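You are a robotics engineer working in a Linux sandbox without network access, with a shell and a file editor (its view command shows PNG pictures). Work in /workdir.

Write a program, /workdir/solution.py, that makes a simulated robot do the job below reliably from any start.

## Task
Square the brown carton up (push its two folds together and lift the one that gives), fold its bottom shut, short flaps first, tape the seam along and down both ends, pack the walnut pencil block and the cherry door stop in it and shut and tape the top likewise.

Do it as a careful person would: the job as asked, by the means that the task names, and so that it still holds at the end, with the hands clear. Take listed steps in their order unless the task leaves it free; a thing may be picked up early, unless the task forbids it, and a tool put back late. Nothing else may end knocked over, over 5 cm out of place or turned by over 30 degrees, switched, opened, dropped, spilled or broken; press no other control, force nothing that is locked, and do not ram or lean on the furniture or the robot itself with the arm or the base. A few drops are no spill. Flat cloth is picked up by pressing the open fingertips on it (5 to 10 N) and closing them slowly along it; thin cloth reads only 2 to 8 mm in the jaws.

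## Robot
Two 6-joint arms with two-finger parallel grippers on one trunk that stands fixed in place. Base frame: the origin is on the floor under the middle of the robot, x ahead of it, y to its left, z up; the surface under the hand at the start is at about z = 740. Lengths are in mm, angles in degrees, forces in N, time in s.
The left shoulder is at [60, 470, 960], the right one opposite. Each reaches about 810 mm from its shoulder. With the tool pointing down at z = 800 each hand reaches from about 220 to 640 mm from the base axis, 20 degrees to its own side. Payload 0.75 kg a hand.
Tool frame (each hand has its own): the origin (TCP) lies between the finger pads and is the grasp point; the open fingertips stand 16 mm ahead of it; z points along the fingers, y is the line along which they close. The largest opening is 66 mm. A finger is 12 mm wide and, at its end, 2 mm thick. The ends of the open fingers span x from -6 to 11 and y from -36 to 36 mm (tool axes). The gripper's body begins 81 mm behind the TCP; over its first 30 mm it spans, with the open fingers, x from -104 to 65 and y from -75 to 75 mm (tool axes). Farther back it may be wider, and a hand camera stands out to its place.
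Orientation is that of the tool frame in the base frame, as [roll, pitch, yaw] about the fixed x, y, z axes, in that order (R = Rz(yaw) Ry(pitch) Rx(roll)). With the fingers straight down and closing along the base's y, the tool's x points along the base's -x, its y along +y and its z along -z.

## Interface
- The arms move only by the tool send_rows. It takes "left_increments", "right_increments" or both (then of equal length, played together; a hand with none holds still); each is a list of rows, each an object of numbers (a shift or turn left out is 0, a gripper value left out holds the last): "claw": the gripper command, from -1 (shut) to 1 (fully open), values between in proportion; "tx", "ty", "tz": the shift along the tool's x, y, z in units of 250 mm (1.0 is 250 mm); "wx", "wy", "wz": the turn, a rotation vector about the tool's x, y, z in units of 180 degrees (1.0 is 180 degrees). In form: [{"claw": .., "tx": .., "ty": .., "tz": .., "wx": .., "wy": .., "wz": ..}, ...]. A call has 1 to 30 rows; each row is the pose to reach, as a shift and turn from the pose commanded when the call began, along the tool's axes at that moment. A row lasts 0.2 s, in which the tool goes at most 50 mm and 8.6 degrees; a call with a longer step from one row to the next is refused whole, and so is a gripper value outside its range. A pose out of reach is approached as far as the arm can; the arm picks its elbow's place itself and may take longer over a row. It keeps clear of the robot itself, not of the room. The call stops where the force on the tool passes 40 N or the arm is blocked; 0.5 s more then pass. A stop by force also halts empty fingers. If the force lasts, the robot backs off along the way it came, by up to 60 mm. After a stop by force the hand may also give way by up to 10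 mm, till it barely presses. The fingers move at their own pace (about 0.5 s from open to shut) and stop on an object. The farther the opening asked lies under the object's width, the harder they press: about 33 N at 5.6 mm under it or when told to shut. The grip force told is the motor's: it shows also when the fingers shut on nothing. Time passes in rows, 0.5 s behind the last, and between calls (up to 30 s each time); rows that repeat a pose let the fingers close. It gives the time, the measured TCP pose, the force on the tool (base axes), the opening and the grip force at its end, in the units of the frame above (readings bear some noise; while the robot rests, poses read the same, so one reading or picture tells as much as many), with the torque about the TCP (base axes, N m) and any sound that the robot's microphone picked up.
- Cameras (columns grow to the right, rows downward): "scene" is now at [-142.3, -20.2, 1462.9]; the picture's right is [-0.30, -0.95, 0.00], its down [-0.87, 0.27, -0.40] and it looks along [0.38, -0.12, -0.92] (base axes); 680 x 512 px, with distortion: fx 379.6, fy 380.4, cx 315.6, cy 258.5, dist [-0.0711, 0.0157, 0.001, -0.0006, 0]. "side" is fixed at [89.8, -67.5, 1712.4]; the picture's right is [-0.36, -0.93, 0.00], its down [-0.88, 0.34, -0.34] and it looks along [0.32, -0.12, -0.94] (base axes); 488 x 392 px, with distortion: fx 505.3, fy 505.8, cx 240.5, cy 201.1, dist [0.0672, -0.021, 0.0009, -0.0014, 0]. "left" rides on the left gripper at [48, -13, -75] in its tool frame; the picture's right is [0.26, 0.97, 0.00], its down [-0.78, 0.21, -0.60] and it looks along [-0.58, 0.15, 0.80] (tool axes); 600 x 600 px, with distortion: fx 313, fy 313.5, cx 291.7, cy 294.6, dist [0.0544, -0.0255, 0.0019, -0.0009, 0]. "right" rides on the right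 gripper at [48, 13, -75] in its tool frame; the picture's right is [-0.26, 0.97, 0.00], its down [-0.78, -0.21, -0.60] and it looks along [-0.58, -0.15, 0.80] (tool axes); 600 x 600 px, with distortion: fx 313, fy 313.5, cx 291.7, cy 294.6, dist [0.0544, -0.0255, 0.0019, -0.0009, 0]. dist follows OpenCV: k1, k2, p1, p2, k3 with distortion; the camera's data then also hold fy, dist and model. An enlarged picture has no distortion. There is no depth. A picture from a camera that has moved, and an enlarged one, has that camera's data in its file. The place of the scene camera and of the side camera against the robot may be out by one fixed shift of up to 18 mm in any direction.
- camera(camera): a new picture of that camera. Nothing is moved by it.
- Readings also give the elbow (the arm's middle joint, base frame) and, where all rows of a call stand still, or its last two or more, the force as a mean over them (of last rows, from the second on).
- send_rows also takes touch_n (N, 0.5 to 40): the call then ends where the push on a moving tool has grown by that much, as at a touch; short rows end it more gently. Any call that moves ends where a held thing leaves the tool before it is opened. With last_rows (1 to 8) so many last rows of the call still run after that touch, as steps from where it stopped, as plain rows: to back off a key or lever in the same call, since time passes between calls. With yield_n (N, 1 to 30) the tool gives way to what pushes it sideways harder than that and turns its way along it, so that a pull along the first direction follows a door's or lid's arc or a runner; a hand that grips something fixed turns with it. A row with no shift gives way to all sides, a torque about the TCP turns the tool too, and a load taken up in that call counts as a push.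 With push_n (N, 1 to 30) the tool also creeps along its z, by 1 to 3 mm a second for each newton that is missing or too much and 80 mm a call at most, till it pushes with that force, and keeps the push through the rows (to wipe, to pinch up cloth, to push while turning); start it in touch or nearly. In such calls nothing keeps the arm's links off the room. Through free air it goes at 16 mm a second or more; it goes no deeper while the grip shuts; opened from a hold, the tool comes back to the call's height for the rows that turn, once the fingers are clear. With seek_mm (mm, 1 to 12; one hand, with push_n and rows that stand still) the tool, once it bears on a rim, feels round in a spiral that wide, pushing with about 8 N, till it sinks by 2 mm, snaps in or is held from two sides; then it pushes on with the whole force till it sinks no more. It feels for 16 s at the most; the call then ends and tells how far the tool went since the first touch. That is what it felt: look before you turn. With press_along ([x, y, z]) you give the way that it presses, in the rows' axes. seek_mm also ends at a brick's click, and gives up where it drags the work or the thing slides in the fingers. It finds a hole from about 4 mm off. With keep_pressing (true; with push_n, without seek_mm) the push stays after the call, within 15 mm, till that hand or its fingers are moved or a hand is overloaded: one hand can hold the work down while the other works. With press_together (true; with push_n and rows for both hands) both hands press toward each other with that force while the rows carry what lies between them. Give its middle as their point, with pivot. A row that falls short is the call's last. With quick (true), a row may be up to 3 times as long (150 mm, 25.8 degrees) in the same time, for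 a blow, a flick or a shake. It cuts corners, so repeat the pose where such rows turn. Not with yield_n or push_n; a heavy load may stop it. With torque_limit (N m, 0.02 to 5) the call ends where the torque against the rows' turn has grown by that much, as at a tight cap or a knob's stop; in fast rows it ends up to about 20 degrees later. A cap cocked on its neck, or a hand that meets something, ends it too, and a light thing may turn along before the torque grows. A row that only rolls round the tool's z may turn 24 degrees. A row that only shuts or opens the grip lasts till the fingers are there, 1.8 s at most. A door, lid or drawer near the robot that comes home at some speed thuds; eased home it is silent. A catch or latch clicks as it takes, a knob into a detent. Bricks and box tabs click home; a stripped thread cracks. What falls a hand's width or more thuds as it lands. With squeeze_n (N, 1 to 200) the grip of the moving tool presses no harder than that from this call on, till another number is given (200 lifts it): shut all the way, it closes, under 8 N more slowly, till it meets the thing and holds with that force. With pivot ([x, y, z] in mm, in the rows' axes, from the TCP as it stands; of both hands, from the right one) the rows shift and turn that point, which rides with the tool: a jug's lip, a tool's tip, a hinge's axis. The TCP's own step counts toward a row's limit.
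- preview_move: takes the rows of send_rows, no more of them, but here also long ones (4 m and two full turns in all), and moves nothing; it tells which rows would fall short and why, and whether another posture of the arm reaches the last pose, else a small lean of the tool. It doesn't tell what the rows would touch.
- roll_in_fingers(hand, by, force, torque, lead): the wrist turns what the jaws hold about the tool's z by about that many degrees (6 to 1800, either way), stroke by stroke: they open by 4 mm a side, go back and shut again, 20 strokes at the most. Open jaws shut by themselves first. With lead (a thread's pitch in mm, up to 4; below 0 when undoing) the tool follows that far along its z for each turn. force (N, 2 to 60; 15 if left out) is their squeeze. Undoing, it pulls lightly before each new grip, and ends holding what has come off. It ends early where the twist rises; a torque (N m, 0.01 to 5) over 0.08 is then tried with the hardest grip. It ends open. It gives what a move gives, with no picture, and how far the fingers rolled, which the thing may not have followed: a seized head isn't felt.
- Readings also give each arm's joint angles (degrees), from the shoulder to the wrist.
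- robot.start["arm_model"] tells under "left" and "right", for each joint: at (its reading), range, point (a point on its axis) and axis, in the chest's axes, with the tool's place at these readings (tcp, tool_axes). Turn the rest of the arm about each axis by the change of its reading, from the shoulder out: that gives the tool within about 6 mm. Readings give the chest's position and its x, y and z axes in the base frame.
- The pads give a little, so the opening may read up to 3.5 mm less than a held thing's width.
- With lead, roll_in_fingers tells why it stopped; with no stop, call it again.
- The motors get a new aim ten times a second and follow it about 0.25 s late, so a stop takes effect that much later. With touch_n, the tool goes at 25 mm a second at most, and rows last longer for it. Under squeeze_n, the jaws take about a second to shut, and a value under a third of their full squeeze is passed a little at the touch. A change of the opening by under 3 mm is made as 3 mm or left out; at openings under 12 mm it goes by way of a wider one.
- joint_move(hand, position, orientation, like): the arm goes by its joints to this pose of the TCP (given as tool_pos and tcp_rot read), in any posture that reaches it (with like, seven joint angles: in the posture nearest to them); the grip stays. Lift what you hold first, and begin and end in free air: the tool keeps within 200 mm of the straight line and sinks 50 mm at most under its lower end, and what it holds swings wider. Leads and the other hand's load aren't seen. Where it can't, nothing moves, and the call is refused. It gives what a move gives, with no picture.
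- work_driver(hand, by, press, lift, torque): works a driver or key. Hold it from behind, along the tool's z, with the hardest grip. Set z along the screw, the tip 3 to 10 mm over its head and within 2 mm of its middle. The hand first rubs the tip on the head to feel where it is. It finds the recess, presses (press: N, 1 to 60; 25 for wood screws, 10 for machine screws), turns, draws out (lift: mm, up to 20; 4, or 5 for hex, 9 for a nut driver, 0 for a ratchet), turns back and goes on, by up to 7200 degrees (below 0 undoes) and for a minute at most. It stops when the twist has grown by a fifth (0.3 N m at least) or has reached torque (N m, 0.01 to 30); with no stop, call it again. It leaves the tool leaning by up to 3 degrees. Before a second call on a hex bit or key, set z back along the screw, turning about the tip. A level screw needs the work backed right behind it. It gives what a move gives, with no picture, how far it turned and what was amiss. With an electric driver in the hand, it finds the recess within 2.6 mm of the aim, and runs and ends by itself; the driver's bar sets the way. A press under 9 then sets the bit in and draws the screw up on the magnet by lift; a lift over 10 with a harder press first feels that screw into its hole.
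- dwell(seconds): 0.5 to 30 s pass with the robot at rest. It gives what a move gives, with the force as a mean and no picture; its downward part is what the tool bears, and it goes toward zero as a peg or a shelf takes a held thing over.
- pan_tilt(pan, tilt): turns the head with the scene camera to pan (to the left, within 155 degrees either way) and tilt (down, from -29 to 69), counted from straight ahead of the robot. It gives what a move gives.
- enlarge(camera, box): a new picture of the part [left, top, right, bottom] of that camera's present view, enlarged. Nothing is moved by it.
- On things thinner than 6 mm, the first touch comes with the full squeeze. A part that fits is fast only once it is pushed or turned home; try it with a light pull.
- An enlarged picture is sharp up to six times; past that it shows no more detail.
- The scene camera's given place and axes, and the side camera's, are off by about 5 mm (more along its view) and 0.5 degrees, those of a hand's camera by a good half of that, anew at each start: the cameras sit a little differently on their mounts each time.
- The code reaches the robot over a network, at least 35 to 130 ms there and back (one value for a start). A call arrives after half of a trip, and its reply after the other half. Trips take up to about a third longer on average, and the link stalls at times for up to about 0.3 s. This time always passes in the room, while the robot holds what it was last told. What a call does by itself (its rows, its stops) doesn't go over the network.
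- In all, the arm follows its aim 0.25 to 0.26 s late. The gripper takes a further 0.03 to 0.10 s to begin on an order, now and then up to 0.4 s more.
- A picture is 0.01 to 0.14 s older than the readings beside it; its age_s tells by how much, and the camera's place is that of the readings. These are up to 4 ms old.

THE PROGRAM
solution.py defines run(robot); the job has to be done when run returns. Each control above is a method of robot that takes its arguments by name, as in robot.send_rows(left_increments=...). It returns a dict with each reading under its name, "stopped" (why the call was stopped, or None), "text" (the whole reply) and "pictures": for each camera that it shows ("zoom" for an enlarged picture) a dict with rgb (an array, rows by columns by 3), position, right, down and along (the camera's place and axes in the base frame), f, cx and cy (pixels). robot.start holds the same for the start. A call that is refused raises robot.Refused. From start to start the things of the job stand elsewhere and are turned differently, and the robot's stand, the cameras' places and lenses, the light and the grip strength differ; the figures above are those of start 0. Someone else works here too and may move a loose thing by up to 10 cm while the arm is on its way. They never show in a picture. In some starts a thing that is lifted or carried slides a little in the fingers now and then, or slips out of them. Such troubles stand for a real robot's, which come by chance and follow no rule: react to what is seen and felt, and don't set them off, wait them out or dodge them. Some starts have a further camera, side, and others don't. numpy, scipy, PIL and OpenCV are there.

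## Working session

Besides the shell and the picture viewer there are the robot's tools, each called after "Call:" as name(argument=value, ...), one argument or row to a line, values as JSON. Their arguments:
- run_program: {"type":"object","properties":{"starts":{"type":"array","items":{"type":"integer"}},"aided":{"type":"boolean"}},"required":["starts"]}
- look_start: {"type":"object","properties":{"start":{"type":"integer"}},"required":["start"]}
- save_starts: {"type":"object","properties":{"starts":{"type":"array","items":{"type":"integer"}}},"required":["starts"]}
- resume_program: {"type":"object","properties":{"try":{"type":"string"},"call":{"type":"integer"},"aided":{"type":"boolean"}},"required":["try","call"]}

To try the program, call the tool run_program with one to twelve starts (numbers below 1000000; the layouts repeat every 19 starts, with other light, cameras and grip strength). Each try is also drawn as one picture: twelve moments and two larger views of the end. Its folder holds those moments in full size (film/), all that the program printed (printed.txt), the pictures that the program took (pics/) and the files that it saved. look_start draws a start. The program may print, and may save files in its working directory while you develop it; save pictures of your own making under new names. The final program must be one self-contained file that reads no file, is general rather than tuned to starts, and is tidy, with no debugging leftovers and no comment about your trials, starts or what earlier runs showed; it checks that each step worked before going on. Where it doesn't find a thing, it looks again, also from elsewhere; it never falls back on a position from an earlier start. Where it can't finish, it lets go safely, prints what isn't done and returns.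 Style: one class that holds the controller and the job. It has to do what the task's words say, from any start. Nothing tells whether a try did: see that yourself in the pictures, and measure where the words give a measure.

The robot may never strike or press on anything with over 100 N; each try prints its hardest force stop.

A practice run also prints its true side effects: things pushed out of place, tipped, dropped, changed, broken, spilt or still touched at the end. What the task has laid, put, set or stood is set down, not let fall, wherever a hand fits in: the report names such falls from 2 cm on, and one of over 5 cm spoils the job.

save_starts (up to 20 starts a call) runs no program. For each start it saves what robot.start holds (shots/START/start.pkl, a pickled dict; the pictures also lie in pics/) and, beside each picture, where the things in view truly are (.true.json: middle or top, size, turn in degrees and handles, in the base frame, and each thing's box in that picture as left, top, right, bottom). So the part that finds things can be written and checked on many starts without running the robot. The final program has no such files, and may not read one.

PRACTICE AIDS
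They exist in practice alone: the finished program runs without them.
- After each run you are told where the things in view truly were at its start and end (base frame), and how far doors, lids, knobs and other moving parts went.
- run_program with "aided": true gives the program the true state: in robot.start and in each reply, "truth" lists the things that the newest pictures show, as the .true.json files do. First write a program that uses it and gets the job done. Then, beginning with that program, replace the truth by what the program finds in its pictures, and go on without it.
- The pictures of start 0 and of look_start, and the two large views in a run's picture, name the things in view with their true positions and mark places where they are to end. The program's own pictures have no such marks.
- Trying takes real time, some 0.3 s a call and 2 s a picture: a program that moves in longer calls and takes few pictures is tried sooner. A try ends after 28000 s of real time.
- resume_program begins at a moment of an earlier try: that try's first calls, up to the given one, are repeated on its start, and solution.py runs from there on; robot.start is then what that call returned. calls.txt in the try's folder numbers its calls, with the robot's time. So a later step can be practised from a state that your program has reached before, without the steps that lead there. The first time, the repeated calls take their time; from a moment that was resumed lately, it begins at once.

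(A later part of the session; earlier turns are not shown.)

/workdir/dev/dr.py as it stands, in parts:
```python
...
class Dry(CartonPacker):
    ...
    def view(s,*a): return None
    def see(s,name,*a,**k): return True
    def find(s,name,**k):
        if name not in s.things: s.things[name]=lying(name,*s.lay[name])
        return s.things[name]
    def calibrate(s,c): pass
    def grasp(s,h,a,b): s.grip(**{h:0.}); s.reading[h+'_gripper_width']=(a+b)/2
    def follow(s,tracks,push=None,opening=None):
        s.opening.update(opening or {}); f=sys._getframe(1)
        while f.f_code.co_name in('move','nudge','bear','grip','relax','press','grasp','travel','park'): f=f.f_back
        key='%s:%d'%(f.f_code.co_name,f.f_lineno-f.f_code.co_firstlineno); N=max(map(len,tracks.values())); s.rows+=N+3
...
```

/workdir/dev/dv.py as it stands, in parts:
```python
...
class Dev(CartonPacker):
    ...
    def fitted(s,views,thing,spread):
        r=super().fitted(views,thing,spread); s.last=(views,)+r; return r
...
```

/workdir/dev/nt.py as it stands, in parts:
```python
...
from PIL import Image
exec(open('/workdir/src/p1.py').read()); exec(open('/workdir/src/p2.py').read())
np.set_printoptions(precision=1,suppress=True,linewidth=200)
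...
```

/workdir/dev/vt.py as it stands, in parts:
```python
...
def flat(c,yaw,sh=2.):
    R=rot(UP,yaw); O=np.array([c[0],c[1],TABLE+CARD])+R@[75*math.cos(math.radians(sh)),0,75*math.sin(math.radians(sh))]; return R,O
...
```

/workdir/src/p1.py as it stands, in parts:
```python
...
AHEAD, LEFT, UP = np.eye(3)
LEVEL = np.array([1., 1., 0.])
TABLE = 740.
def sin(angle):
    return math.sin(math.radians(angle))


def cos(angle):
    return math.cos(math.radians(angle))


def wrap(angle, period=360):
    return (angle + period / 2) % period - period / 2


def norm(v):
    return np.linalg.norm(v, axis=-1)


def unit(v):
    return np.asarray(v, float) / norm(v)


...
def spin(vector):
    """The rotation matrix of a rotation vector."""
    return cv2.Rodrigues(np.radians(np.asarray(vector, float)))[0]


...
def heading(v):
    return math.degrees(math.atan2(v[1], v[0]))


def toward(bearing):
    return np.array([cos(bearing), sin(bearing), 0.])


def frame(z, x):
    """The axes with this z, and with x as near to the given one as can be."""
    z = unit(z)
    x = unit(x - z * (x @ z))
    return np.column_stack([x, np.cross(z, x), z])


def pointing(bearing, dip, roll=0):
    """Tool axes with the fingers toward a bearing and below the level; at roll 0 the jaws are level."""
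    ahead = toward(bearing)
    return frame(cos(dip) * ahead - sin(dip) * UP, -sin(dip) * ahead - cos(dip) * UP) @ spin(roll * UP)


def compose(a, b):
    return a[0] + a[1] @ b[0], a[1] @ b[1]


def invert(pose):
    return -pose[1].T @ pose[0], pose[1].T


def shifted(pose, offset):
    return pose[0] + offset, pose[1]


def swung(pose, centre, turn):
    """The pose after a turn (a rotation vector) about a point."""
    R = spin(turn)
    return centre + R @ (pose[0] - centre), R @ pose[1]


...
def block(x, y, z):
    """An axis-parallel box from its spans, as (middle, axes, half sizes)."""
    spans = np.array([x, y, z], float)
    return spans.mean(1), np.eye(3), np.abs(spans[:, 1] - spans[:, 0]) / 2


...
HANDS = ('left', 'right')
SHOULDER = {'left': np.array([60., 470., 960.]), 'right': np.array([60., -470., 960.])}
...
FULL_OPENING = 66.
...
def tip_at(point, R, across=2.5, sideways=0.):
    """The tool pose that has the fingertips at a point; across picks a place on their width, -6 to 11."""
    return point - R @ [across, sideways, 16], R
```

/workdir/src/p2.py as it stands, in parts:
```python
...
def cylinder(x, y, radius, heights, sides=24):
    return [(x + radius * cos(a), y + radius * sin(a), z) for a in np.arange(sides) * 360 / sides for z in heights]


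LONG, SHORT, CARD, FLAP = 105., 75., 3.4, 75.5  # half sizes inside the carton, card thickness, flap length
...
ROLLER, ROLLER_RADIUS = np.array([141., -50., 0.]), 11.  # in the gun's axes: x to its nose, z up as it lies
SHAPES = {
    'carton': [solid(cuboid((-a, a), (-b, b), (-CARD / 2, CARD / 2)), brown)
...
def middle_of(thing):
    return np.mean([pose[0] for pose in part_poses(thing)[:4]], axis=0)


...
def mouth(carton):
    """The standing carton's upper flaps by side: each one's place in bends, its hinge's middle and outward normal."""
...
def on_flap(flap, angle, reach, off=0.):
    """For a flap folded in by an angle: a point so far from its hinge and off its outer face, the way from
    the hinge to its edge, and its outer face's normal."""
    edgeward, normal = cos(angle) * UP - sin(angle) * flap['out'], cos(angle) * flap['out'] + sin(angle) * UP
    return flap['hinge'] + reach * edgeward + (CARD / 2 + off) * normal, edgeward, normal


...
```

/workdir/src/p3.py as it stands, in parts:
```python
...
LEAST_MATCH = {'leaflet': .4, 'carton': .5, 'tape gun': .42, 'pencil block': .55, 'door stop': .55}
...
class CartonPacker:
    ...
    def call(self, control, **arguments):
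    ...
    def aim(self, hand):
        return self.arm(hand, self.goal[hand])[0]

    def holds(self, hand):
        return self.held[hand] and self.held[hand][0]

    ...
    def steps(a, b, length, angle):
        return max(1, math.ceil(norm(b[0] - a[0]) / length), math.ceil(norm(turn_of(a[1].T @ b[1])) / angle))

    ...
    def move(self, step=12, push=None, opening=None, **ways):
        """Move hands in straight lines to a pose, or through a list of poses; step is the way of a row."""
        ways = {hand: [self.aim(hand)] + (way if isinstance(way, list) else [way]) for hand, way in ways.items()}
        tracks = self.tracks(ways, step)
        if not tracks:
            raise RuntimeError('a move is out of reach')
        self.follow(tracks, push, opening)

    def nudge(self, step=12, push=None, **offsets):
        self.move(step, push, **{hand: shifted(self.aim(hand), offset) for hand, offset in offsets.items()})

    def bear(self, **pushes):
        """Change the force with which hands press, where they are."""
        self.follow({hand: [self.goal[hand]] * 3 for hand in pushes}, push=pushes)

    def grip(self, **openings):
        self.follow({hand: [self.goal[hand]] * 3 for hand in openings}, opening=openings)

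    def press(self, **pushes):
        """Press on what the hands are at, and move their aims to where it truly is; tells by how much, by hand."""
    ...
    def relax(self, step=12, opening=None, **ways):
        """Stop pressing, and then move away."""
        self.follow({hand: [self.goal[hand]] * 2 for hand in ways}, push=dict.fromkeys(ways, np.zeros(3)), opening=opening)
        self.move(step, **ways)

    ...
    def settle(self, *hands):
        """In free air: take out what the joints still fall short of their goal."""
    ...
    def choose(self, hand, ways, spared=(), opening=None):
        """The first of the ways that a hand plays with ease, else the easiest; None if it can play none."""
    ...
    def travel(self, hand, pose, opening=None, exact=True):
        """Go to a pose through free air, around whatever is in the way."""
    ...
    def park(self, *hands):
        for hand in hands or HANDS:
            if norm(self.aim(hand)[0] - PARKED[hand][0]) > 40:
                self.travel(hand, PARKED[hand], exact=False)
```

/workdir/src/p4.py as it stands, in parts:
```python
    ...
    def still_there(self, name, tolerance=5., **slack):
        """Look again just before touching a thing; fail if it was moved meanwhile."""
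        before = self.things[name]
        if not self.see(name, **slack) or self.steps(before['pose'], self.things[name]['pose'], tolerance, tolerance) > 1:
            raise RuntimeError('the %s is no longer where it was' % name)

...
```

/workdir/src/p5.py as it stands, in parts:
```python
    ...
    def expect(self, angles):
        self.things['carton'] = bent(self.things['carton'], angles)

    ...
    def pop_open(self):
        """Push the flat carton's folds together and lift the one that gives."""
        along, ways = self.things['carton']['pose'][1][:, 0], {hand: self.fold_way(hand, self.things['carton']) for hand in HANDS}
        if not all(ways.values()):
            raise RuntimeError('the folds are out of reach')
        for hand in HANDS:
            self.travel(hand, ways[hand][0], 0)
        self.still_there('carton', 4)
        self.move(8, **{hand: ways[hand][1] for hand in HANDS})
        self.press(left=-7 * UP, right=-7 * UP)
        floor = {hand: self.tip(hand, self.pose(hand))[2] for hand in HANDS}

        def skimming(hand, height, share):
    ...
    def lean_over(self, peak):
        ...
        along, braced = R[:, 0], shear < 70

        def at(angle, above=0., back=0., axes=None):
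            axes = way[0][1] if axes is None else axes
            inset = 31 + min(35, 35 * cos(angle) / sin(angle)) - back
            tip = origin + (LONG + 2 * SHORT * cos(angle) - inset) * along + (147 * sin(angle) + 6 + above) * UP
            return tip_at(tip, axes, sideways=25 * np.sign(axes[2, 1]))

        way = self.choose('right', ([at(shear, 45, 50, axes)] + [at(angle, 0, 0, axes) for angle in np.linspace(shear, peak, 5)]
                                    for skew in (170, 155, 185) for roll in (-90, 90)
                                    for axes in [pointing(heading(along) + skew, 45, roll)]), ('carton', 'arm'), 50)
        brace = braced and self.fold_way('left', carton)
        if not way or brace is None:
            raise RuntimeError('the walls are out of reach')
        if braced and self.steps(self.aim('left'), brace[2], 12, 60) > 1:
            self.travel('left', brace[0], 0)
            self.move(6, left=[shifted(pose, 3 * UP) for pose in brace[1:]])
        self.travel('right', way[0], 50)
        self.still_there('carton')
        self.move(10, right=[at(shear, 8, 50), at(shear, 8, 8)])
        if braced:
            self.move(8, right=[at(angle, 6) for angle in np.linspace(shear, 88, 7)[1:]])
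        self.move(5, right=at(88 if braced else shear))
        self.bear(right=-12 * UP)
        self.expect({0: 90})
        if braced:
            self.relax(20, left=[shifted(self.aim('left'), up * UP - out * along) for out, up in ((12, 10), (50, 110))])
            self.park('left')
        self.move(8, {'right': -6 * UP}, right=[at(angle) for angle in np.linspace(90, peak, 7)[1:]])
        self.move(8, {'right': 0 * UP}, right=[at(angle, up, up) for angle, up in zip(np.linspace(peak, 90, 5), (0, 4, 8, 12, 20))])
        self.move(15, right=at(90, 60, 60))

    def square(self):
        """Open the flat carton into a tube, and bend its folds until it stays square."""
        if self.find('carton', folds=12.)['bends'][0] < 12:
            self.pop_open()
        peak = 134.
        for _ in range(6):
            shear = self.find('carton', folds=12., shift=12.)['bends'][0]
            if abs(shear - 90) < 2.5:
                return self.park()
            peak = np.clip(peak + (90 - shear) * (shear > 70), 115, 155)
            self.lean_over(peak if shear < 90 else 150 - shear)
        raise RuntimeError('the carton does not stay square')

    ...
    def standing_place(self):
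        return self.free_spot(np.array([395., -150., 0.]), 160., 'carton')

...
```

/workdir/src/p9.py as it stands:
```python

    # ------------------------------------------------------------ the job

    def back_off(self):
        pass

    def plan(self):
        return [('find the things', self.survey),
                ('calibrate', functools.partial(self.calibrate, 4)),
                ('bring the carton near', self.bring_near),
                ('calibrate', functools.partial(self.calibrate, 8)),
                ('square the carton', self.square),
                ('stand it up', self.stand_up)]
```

View /tmp/m.png

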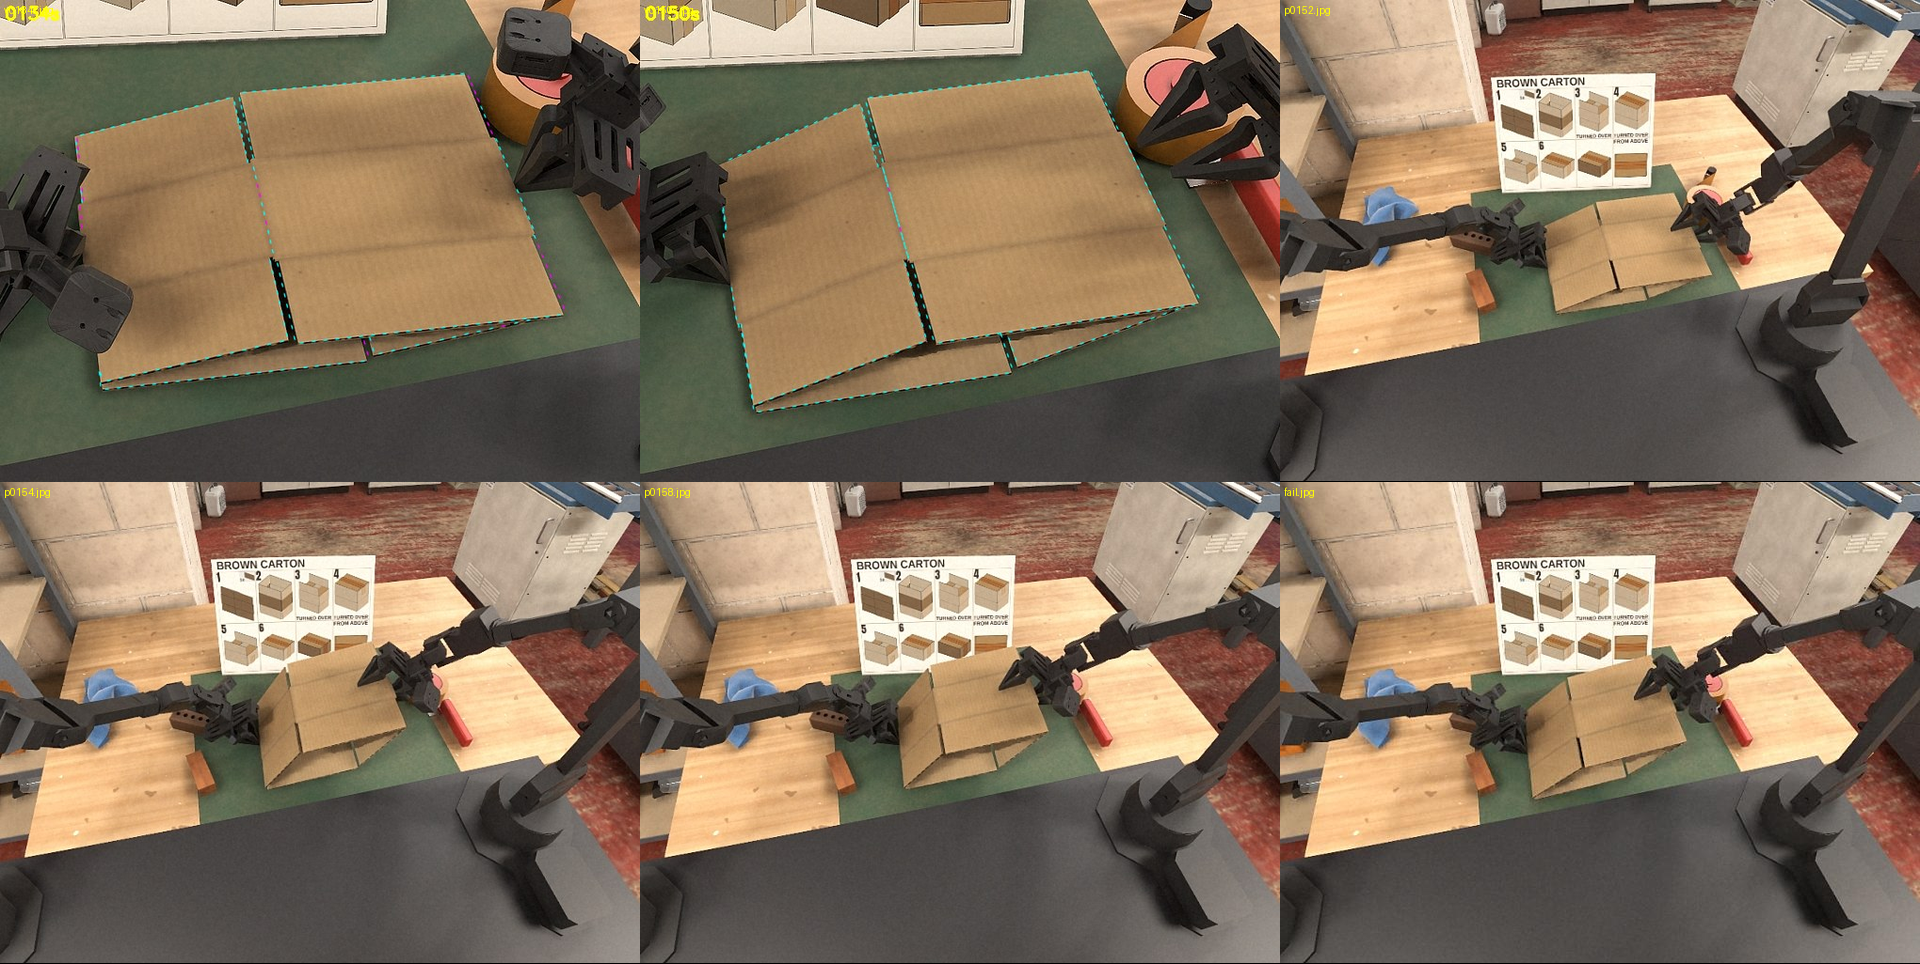

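```bash
cd /workdir; python3 - <<'E'
p=open('src/p5.py').read()
p=p.replace('''        """Push the flat carton's folds together and lift the one that gives."""
''','''        """Push the flat carton's folds together and lift the one that gives."""
        if self.find('carton', folds=12.)['bends'][0] > 12:
            return
''')
p=p.replace('''        if self.find('carton', folds=12.)['bends'][0] < 12:
            self.pop_open()
        peak''','''        peak''').replace('Open the flat carton into a tube, and bend its folds until it stays square.',"Bend the opened carton's folds until it stays square.")
a=p.index("            inset = 31 + min"); b=p.index("        way = self.choose('right', ([at(shear, 45")
p=p[:a]+'''            inset = 17 + min(9, (13.6 * cos(angle) - CARD) / sin(angle)) - back
            tip = origin + (LONG + 2 * SHORT * cos(angle) - inset) * along + (2 * SHORT * sin(angle) + CARD + above) * UP
            return tip_at(tip, axes, sideways=12 * np.sign(axes[2, 1]))

'''+p[b:]
p=p.replace("('carton', 'arm'), 50)","('carton', 'arm'), 24)").replace("self.travel('right', way[0], 50)","self.travel('right', way[0], 24)")
p=p.replace('''        self.move(10, right=[at(shear, 8, 50), at(shear, 8, 8)])
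        if braced:
            self.move(8, right=[at(angle, 6) for angle in np.linspace(shear, 88, 7)[1:]])
        self.move(5, right=at(88 if braced else shear))
        self.bear(right=-12 * UP)
''','''        self.move(10, right=at(shear, 6, 40))
        self.settle('right')
        self.move(6, right=[at(shear, 6, 12), at(shear)])
        for angle, force in ((shear + 10, 10), (55, 7), (72, 6), (88, 5)) if braced else ():
            push = force * unit(2 * (LONG + SHORT * cos(angle)) * along + 2 * SHORT * sin(angle) * UP)
            self.move(6, {'left': push * LEVEL, 'right': -push}, left=self.aim('left'), right=at(max(angle, shear + 10)))
        self.bear(right=-3 * along - 11 * UP)
''')
open('src/p5.py','w').write(p)
E
cat >> src/p5.py <<'E'

    def swivel(self, bearing, place):
        """Turn and shift the shut carton on the table, stroke by stroke, between the two hands' shut fingertips."""
        for _ in range(7):
            carton = self.find('carton', shift=12., turn=8.)
            middle, now = middle_of(carton), heading(carton['pose'][1][:, 0])
            left_over, shift = wrap(bearing - now - 60) + 60, (place - middle) * LEVEL
            if abs(left_over) < 6 and norm(shift) < 20:
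                return self.park()
            strokes = [(start, np.clip(start + 1.15 * left_over, least, most), (LONG, SHORT)[k % 2] + CARD)
                       for least, most in ((45, 152), (55, 142)) for k in range(4) for start in [(now + 90 * k) % 360] if 35 < start < 160]
            for start, end, half in sorted(strokes, key=lambda s: .05 * abs(s[0] - 100) - (s[1] - s[0]) * np.sign(left_over)):
                def at(hand, share, gap, height=8.):
                    angle, side = start + share * (end - start), np.sign(SHOULDER[hand][1])
                    axes = pointing(-72 + .45 * (angle - 108), 49) if hand == 'left' else pointing(50 + .55 * (angle - 50), 42)
                    return tip_at(middle + share * shift + side * (half + gap) * toward(angle) + height * UP, axes, -6)

                shares = np.linspace(0, 1, 9)
                ways = {hand: self.choose(hand, [[at(hand, 0, 24, 70), at(hand, 0, 20)] + [at(hand, share, 0) for share in shares]
                                                 + [at(hand, 1, 20), at(hand, 1, 30, 80)]], ('carton', 'arm'), 0) for hand in HANDS}
                if all(ways.values()):
                    break
            else:
                raise RuntimeError('the carton cannot be turned here')
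            for hand in HANDS:
                self.travel(hand, ways[hand][0], 0)
            self.still_there('carton', 8)
            self.move(12, **{hand: ways[hand][1:3] for hand in HANDS})
            self.bear(left=-7 * toward(start), right=7 * toward(start))
            for first, push in ((3, 7 * toward((start + end) / 2)), (7, 7 * toward(end))):
                self.move(8, {'left': -push, 'right': push}, **{hand: ways[hand][first:first + 4] for hand in HANDS})
            self.things['carton'] = dict(carton, pose=shifted(swung(carton['pose'], middle, .87 * (end - start) * UP), shift))
            self.relax(15, **{hand: ways[hand][-2:] for hand in HANDS})
        raise RuntimeError('the carton does not turn')

    def roll_over(self):
        """Lift the carton between the open hands, and lay it on its side with its shut bottom away from the robot."""
        carton = self.find('carton', shift=12., turn=6.)
        if carton['pose'][1][2, 1] > -.7:
            return
        middle, flaps = middle_of(carton), mouth(carton)
        left, slant = flaps['left']['out'], unit(flaps['far']['out'] - UP)
        end = self.standing_place() + (TABLE + SHORT + CARD) * UP
        top = (middle + end) / 2 * LEVEL + (TABLE + 165) * UP
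        stages = [(middle + share * (top - middle), tilt) for share, tilt in ((0, 0), (.25, 0), (.5, 6), (.75, 18), (1, 35), (1, 55))]
        stages += [(top + share * (end - top), tilt) for share, tilt in ((.2, 70), (.45, 82), (.6, 90), (1, 90))]

        def at(hand, skew, place, tilt, gap=0.):
            out = np.sign(SHOULDER[hand][1]) * left
            return tip_at(place + (LONG + CARD + gap) * out, spin(tilt * left) @ frame(sin(skew) * slant - cos(skew) * out, slant), -6)

        ways = {hand: self.choose(hand, ([at(hand, skew, middle + 50 * UP, 0, 35), at(hand, skew, middle, 0, 20)]
                                         + [at(hand, skew, *stage) for stage in stages]
                                         + [at(hand, skew, end, 90, 22), at(hand, skew, end + 70 * UP, 90, 40)]
                                         for skew in (34, 42, 26)), ('carton', 'arm'), FULL_OPENING) for hand in HANDS}
        if not all(ways.values()):
            raise RuntimeError('the carton cannot be rolled over here')
        for hand in HANDS:
            self.travel(hand, ways[hand][0], FULL_OPENING)
        self.still_there('carton')
        self.move(10, **{hand: ways[hand][1:3] for hand in HANDS})
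        self.bear(left=-10 * left, right=10 * left)
        self.move(10, **{hand: ways[hand][3:-2] for hand in HANDS})
        self.things['carton'] = dict(carton, pose=shifted(swung(carton['pose'], middle, 90 * left), end - middle))
        self.relax(10, **{hand: ways[hand][-2:] for hand in HANDS})
        self.park()
        if not self.see('carton', shift=15., turn=6.):
            self.things['carton'] = carton
            raise RuntimeError('the carton does not lie on its side')
E
cat > src/p6.py <<'E'

    # ------------------------------------------------------------ shutting the flaps

    def flaps(self, **slack):
        return mouth(self.find('carton', **dict(folds=2., flaps=10., **slack)))

    def crease_short_flaps(self):
        """Pinch each short flap and bend it in; pushing on upright ones would fold the whole carton flat."""
        for side in ('left', 'right'):
            flaps = self.flaps()
            flap = flaps[side]
            if flap['angle'] > 12:
                continue

            def at(angle, back, lean, aside):
                point, edgeward, _ = on_flap(flap, angle, 42 + back, -CARD / 2)
                return tip_at(point + 18 * aside, frame(sin(lean) * aside - cos(lean) * edgeward, -aside))

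            angles = np.linspace(flap['angle'], 55, 7)
            way = self.choose('right', ([at(angles[0], 58, *hold)] + [at(angle, 0, *hold) for angle in angles]
                                        + [at(26, 0, *hold), at(26, 70, *hold)]
                                        for hold in itertools.product((8, 16, 0, 24), (flaps['far']['out'], flaps['near']['out']))),
                              (flap['index'] + 3,), 50)
            if not way:
                raise RuntimeError('a short flap is out of reach')
            self.travel('right', way[0], 50)
            self.still_there('carton')
            self.move(12, right=way[1])
            self.grasp('right', .8, 8)
            self.move(8, {'right': -3 * UP}, right=way[2:-2])
            self.move(10, {'right': 0 * UP}, right=way[-2])
            self.grip(right=36.)
            self.expect({flap['index']: 23})
            self.move(15, right=way[-1])

    def fold_short_flaps(self):
        """Push both short flaps in at once, and so far that they stay nearly level."""
        for peak in (120, 132, None):
            flaps = self.flaps()
            if min(flaps[hand]['angle'] for hand in HANDS) > 64:
                return
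            if not peak:
                raise RuntimeError('the short flaps spring open')

            def at(hand, angle, off=0.):
                point, _, normal = on_flap(flaps[hand], angle, np.interp(angle, (80, 130), (58, 48)), off)
                return touching(point, normal, pointing(heading(-flaps[hand]['out']), np.interp(angle, (70, 125), (40, 58))))

            start = min(flaps[hand]['angle'] for hand in HANDS)
            for hand in HANDS:
                self.travel(hand, at(hand, start, 22), 30)
            self.still_there('carton', flaps=10.)
            for angles in np.split(np.linspace(start, peak, 12), 3):
                self.move(8, {hand: -5 * on_flap(flaps[hand], angles[-1], 0)[2] for hand in HANDS},
                          **{hand: [at(hand, angle) for angle in angles] for hand in HANDS})
            self.expect({flaps[hand]['index']: peak - 42 for hand in HANDS})
            self.relax(**{hand: [at(hand, 100), at(hand, 75), at(hand, 50, 50)] for hand in HANDS})

    def fold_long_flaps(self):
        """Hold the short flaps down, fold the long ones over them, and leave the left hand holding both shut."""
        flaps = self.flaps()
        near, far, left = flaps['near'], flaps['far'], flaps['left']['out']
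        if near['angle'] < 20:
            self.fold_near_flap(flaps)

        def pushing(angle, axes, off=0.):
            point, _, normal = on_flap(far, angle, np.interp(angle, (45, 90), (62, 48)), off)
            return touching(point - 15 * left, normal, axes)

        angles = np.linspace(far['angle'], 90, 9)
        way = self.choose('right', ([pushing(angles[0], axes, 22)] + [pushing(angle, axes) for angle in angles]
                                    for bearing in (140, 125, 155) for dip in (50, 60, 40) for axes in [pointing(bearing, dip)]),
                          ('carton',), 0)
        if not way:
            raise RuntimeError('the far flap is out of reach')
        self.travel('right', way[0], 0)
        for part, angle in ((way[1:4], angles[2]), (way[4:7], angles[5]), (way[7:], 90)):
            self.move(8, {'right': -5 * on_flap(far, angle, 0)[2]}, right=part)
        self.press(right=-9 * UP)
        self.expect({far['index']: 90, flaps['left']['index']: 90, flaps['right']['index']: 90})
        if not self.opening['left']:
            self.grip(left=30.)
            self.nudge(15, left=-75 * self.aim('left')[1][:, 2])
            self.expect({near['index']: 42})
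        self.hold_shut()
        self.relax(right=shifted(self.aim('right'), 60 * UP - 30 * left))

    def fold_near_flap(self, flaps):
        """With the right hand on the short flaps, the left pinches the near long flap at its end and folds it over them."""
        near, left = flaps['near'], flaps['left']['out']
        hold = tip_at((flaps['left']['hinge'] + flaps['right']['hinge']) / 2 + 25 * flaps['far']['out'], frame(-UP, near['out']))

        def at(angle, back=0.):
            point, edgeward, _ = on_flap(near, angle, 38, -CARD / 2)
            axes = frame(-cos(30) * left - sin(30) * edgeward, -edgeward)
            return tip_at(point + 72 * left - back * axes[:, 2], axes)

        self.travel('right', shifted(hold, 60 * UP), FULL_OPENING)
        self.travel('left', at(near['angle'], 70), 46)
        self.still_there('carton', flaps=10.)
        self.move(8, {'right': -6 * UP}, right=shifted(hold, -8 * UP))
        self.expect({flaps[hand]['index']: 95 for hand in HANDS})
        self.move(12, left=at(near['angle']))
        self.grasp('left', .8, 8)
        self.move(8, left=[at(angle) for angle in np.linspace(near['angle'], 76, 7)[1:]])
        self.relax(20, right=shifted(hold, 110 * UP + 8 * flaps['far']['out']))
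        self.move(8, left=at(58))
        self.expect({near['index']: 58})

    def hold_shut(self):
        """Press the left hand's open fingertips on both long flaps, near the carton's left end."""
        flaps = self.flaps()
        near, left = flaps['near'], flaps['left']['out']
        axes = pointing(heading(-left), 35)

        def at(angle, off=0.):
            point = on_flap(near, angle, np.interp(angle, (30, 90), (58, 42.5)), off)[0]
            return tip_at(point + 82 * left, axes, 11, -34)

        start = min(near['angle'], flaps['far']['angle'], 88)
        self.travel('left', shifted(at(start, 14), 14 * UP), FULL_OPENING)
        self.move(7, {'left': -5 * UP}, left=[at(angle) for angle in np.linspace(start, 90, 5)])
        self.press(left=-20 * UP)
        self.expect({near['index']: 90, flaps['far']['index']: 90})

    # ------------------------------------------------------------ taping

    def see_held(self, hand, pivots=(0,), cameras=('scene',)):
        """Note how the held thing sits in the fingers; it may have swung about the line along which they close."""
        (name, pose), tool = self.held[hand], self.pose(hand)
        views, tried = [self.view(camera, self.things[name]) for camera in (hand,) + cameras], []
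        for pivot in pivots:
            guess = dict(self.things[name], pose=compose(tool, swung(pose, np.zeros(3), pivot * LEFT)))
            turns = tool[1] * [2., 5., 2.]
            spread = np.block([[tool[1] * [4., 1.5, 4.], np.cross(np.radians(turns.T), guess['pose'][0] - tool[0]).T], [np.zeros((3, 3)), turns]])
            tried.append(self.fitted(views, guess, spread))
        thing, match = max(tried, key=lambda found: found[1])
        if match < .8 * LEAST_MATCH[name]:
            raise RuntimeError('the %s is not to be seen in the hand' % name)
        self.things[name], self.held[hand] = thing, (name, compose(invert(tool), thing['pose']))

    def pick(self, hand, name, way, opening, least, most):
        """Come along a way to a thing, and take hold of it."""
        self.travel(hand, way[0], opening)
        self.still_there(name)
        self.move(10, **{hand: way[1]})
        self.settle(hand)
        self.grasp(hand, least, most)
        self.held[hand] = name, compose(invert(self.pose(hand)), self.things[name]['pose'])

    def gun_pivot(self):
        """How far the gun has swung in the fingers: 0 across them as it lay, 90 in line with them."""
        nose = self.held['right'][1][1][:, 0]
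        return heading((-nose[0], nose[2]))

    def take_gun(self):
        """Take the tape gun by its handle, and let it swing down till it is in line with the fingers."""
        if not self.holds('right'):
            gun = self.find('tape gun')
            if not self.gun_home or self.steps(self.gun_home, gun['pose'], 25, 12) > 1:
                self.gun_home = gun['pose']
            hold = tip_at(compose(gun['pose'], (HANDLE, np.eye(3)))[0] * LEVEL + (TABLE + 8) * UP, pointing(heading(gun['pose'][1][:, 0]), 90))
            self.pick('right', 'tape gun', [shifted(hold, 65 * UP), hold], 56, 14, 30)
            self.nudge(14, right=290 * UP + 20 * gun['pose'][1][:, 0])
            self.see_held('right', range(0, 81, 10), ())
        for _ in range(5):
            short = 90 - self.gun_pivot()
            if short < 4:
                return
            self.move(8, right=(self.aim('right')[0], self.aim('right')[1] @ spin(-min(short, 40) * LEFT)))
            self.see_held('right', np.linspace(0, min(short, 40), 4), ())
        raise RuntimeError('the tape gun does not swing into line')

    def put_gun_back(self):
        """Set the gun's nose on the table, and lower its handle while it swings back in the fingers."""
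        if not self.holds('right'):
            return
        self.see_held('right', (-10, 0, 10), ())
        pivot, nose = self.gun_pivot(), compose(self.gun_home, (NOSE, np.eye(3)))[0]
        way = [compose(swung(self.gun_home, nose, 52 * share * self.gun_home[1][:, 1]),
                       invert(swung(self.held['right'][1], np.zeros(3), (share - 1) * pivot * LEFT))) for share in np.linspace(1, 0, 9)]
        self.travel('right', shifted(way[0], 45 * UP))
        self.move(8, right=way[0])
        self.held['right'] = None
        self.things['tape gun'] = dict(self.things['tape gun'], pose=self.gun_home)
        self.move(10, right=way[1:])
        self.grip(right=56.)
        self.nudge(20, right=90 * UP)
        self.park('right')

    def tape_half(self):
        """Tape the seam from its middle to the right end and down that wall, and tear the tape off."""
        flaps = self.flaps()
        if min(flaps[side]['angle'] for side in ('near', 'far')) < 82:
            raise RuntimeError('the long flaps are not shut')
        out = flaps['right']['out']
        edge = (flaps['near']['hinge'] + flaps['far']['hinge']) / 2 + (LONG + CARD) * out + CARD / 2 * UP

        def at(point, tilt):
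            axes = spin(tilt * np.cross(UP, out)) @ np.column_stack([-UP, -out, np.cross(UP, out)])
            return compose((point - axes @ ROLLER, axes), invert(self.held['right'][1]))

        start = edge - (LONG + CARD + 9) * out + ROLLER_RADIUS * UP
        self.travel('right', at(start + 35 * UP, 20))
        self.see_held('right')
        self.move(8, right=at(start + 16 * UP, 20))
        self.settle('right')
        self.move(5, right=at(start, 20))
        edge = edge + self.press(right=-8 * UP)['right']
        self.sounds = ''
        self.move(6, {'right': 2 * out - 8 * UP}, right=at(edge + ROLLER_RADIUS * UP, 20))
        for angle in (30, 60, 90):
            normal = cos(angle) * UP + sin(angle) * out
            self.move(8, {'right': -8 * normal}, right=at(edge + ROLLER_RADIUS * normal, 20 + .72 * angle))
        edge = edge + self.press(right=-8 * out)['right']
        end = edge + ROLLER_RADIUS * out - 52 * UP
        self.move(5, right=at(end, 85))
        self.relax(8, right=at(end + 70 * out, 85))
        for away in (110, 150, 190):
            if 'snap' not in self.sounds:
                self.move(8, right=at(end + away * out, 85))
        if 'snap' not in self.sounds:
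            raise RuntimeError('the tape did not tear off')
        self.relax(left=shifted(self.aim('left'), 70 * UP))
        self.park('left')

    def turn_end_for_end(self):
        self.swivel(heading(self.things['carton']['pose'][1][:, 0]) + 180 - wrap(heading(self.things['carton']['pose'][1][:, 0]) + 90, 180), self.standing_place())
E
python3 - <<'E'
p=open('/workdir/src/p1.py').read()
p+='''
def touching(point, normal, R):
    """The tool pose that has the fingertips' foremost edge at a point of a face."""
    return tip_at(point, R, -6 if R[:, 0] @ normal > 0 else 11)

'''
p=p.replace("sideways, 16], R\n\n\n\ndef","sideways, 16], R\n\n\ndef").replace("sideways, 16], R\n\ndef","sideways, 16], R\n\n\ndef")
open('/workdir/src/p1.py','w').write(p)
p=open('/workdir/src/p2.py').read()
p=p.replace("SHAPES = {","HANDLE, NOSE = np.array([-87., -17.7, 0.]), np.array([152., -50., -25.])\nSHAPES = {")
open('/workdir/src/p2.py','w').write(p)
p=open('/workdir/src/p9.py').read()
p=p.replace("        return [(","""        seal = [('fold the short flaps', self.crease_short_flaps, self.fold_short_flaps),
                ('shut and tape', self.fold_long_flaps, self.take_gun, self.tape_half, self.put_gun_back),
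                ('turn', self.turn_end_for_end),
                ('tape', self.hold_shut, self.take_gun, self.tape_half, self.put_gun_back)]
        return [(""").replace("'square the carton', self.square","'square the carton', self.pop_open, self.square").replace("self.stand_up)]","self.stand_up)] + seal + [('turn over', self.roll_over, self.stand_up)] + seal")
open('/workdir/src/p9.py','w').write(p)
p=open('/workdir/dev/dr.py').read()
p=p.replace("    def calibrate(s,c): pass","""    def calibrate(s,c): pass
    def see_held(s,h,pivots=(0,),cameras=()):
        name,pose=s.held[h]; pv=list(pivots)
        s.held[h]=name,swung(pose,np.zeros(3),(50 if len(pv)>5 else pv[-1] if len(pv)==4 else 0)*LEFT); s.call('dwell')
    def pick(s,h,name,*a): s.target=name; super().pick(h,name,*a)""")
open('/workdir/dev/dr.py','w').write(p)
E
python3 dev/dr.py 'range(19)'
```

```text
0 7s rows 2764 [395,-265] [395,-150] FAIL the carton cannot be rolled over here ['roll_over:1269']
1 11s rows 2981 [395,-295] [395,-170] FAIL the carton cannot be rolled over here ['roll_over:1269']
2 17s rows 2848 [370,-85] [395,-150] FAIL the carton cannot be rolled over here ['roll_over:1269']
3 9s rows 2817 [395,-235] [395,-150] FAIL the carton cannot be rolled over here ['roll_over:1269']
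4 8s rows 2806 [370,-280] [385,-160] FAIL the carton cannot be rolled over here ['roll_over:1269']
5 8s rows 2836 [395,-175] [395,-150] FAIL the carton cannot be rolled over here ['roll_over:1269']
6 8s rows 2982 [370,-310] [395,-160] FAIL the carton cannot be rolled over here ['roll_over:1269']
7 9s rows 2861 [370,-175] [395,-150] FAIL the carton cannot be rolled over here ['roll_over:1269']
8 8s rows 2795 [420,-175] [395,-150] FAIL the carton cannot be rolled over here ['roll_over:1269']
9 10s rows 2825 [395,-175] [395,-150] FAIL the carton cannot be rolled over here ['roll_over:1269']
10 9s rows 2853 [370,-235] [395,-150] FAIL the carton cannot be rolled over here ['roll_over:1269']
11 10s rows 2837 [395,-175] [395,-150] FAIL the carton cannot be rolled over here ['roll_over:1269']
12 10s rows 2821 [370,-250] [395,-150] FAIL the carton cannot be rolled over here ['roll_over:1269']
13 13s rows 2786 [395,-145] [395,-150] FAIL the carton cannot be rolled over here ['roll_over:1269']
14 9s rows 2787 [370,-145] [375,-150] FAIL the carton cannot be rolled over here ['roll_over:1269']
15 9s rows 2857 [395,-175] [395,-150] FAIL the carton cannot be rolled over here ['roll_over:1269']
16 9s rows 2761 [370,-265] [395,-150] FAIL the carton cannot be rolled over here ['roll_over:1269']
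17 10s rows 2850 [395,-175] [395,-150] FAIL the carton cannot be rolled over here ['roll_over:1269']
18 7s rows 2654 [400,-240] [395,-150] FAIL the carton cannot be rolled over here ['roll_over:1269']
crease_short_flaps:19 r joint 15 [(4, 0), (4, 2), (4, 3), (4, 5)]
swivel:24 l joint 16 [(4, 1), (5, 0), (5, 2), (5, 3)]
put_gun_back:8 r joint 15 [(1, 1), (3, 2), (3, 6), (3, 13)]
drag:20 l joint 1 [(3, 4)]
drag:21 l joint 1 [(3, 4)]
drag:22 l joint 1 [(4, 4)]
drag:22 l pitch 1 [(5, 4)]
drag:24 l joint 1 [(5, 4)]
drag:24 l pitch 1 [(5, 4)]
fold_long_flaps:17 r joint 1 [(4, 14)]
```

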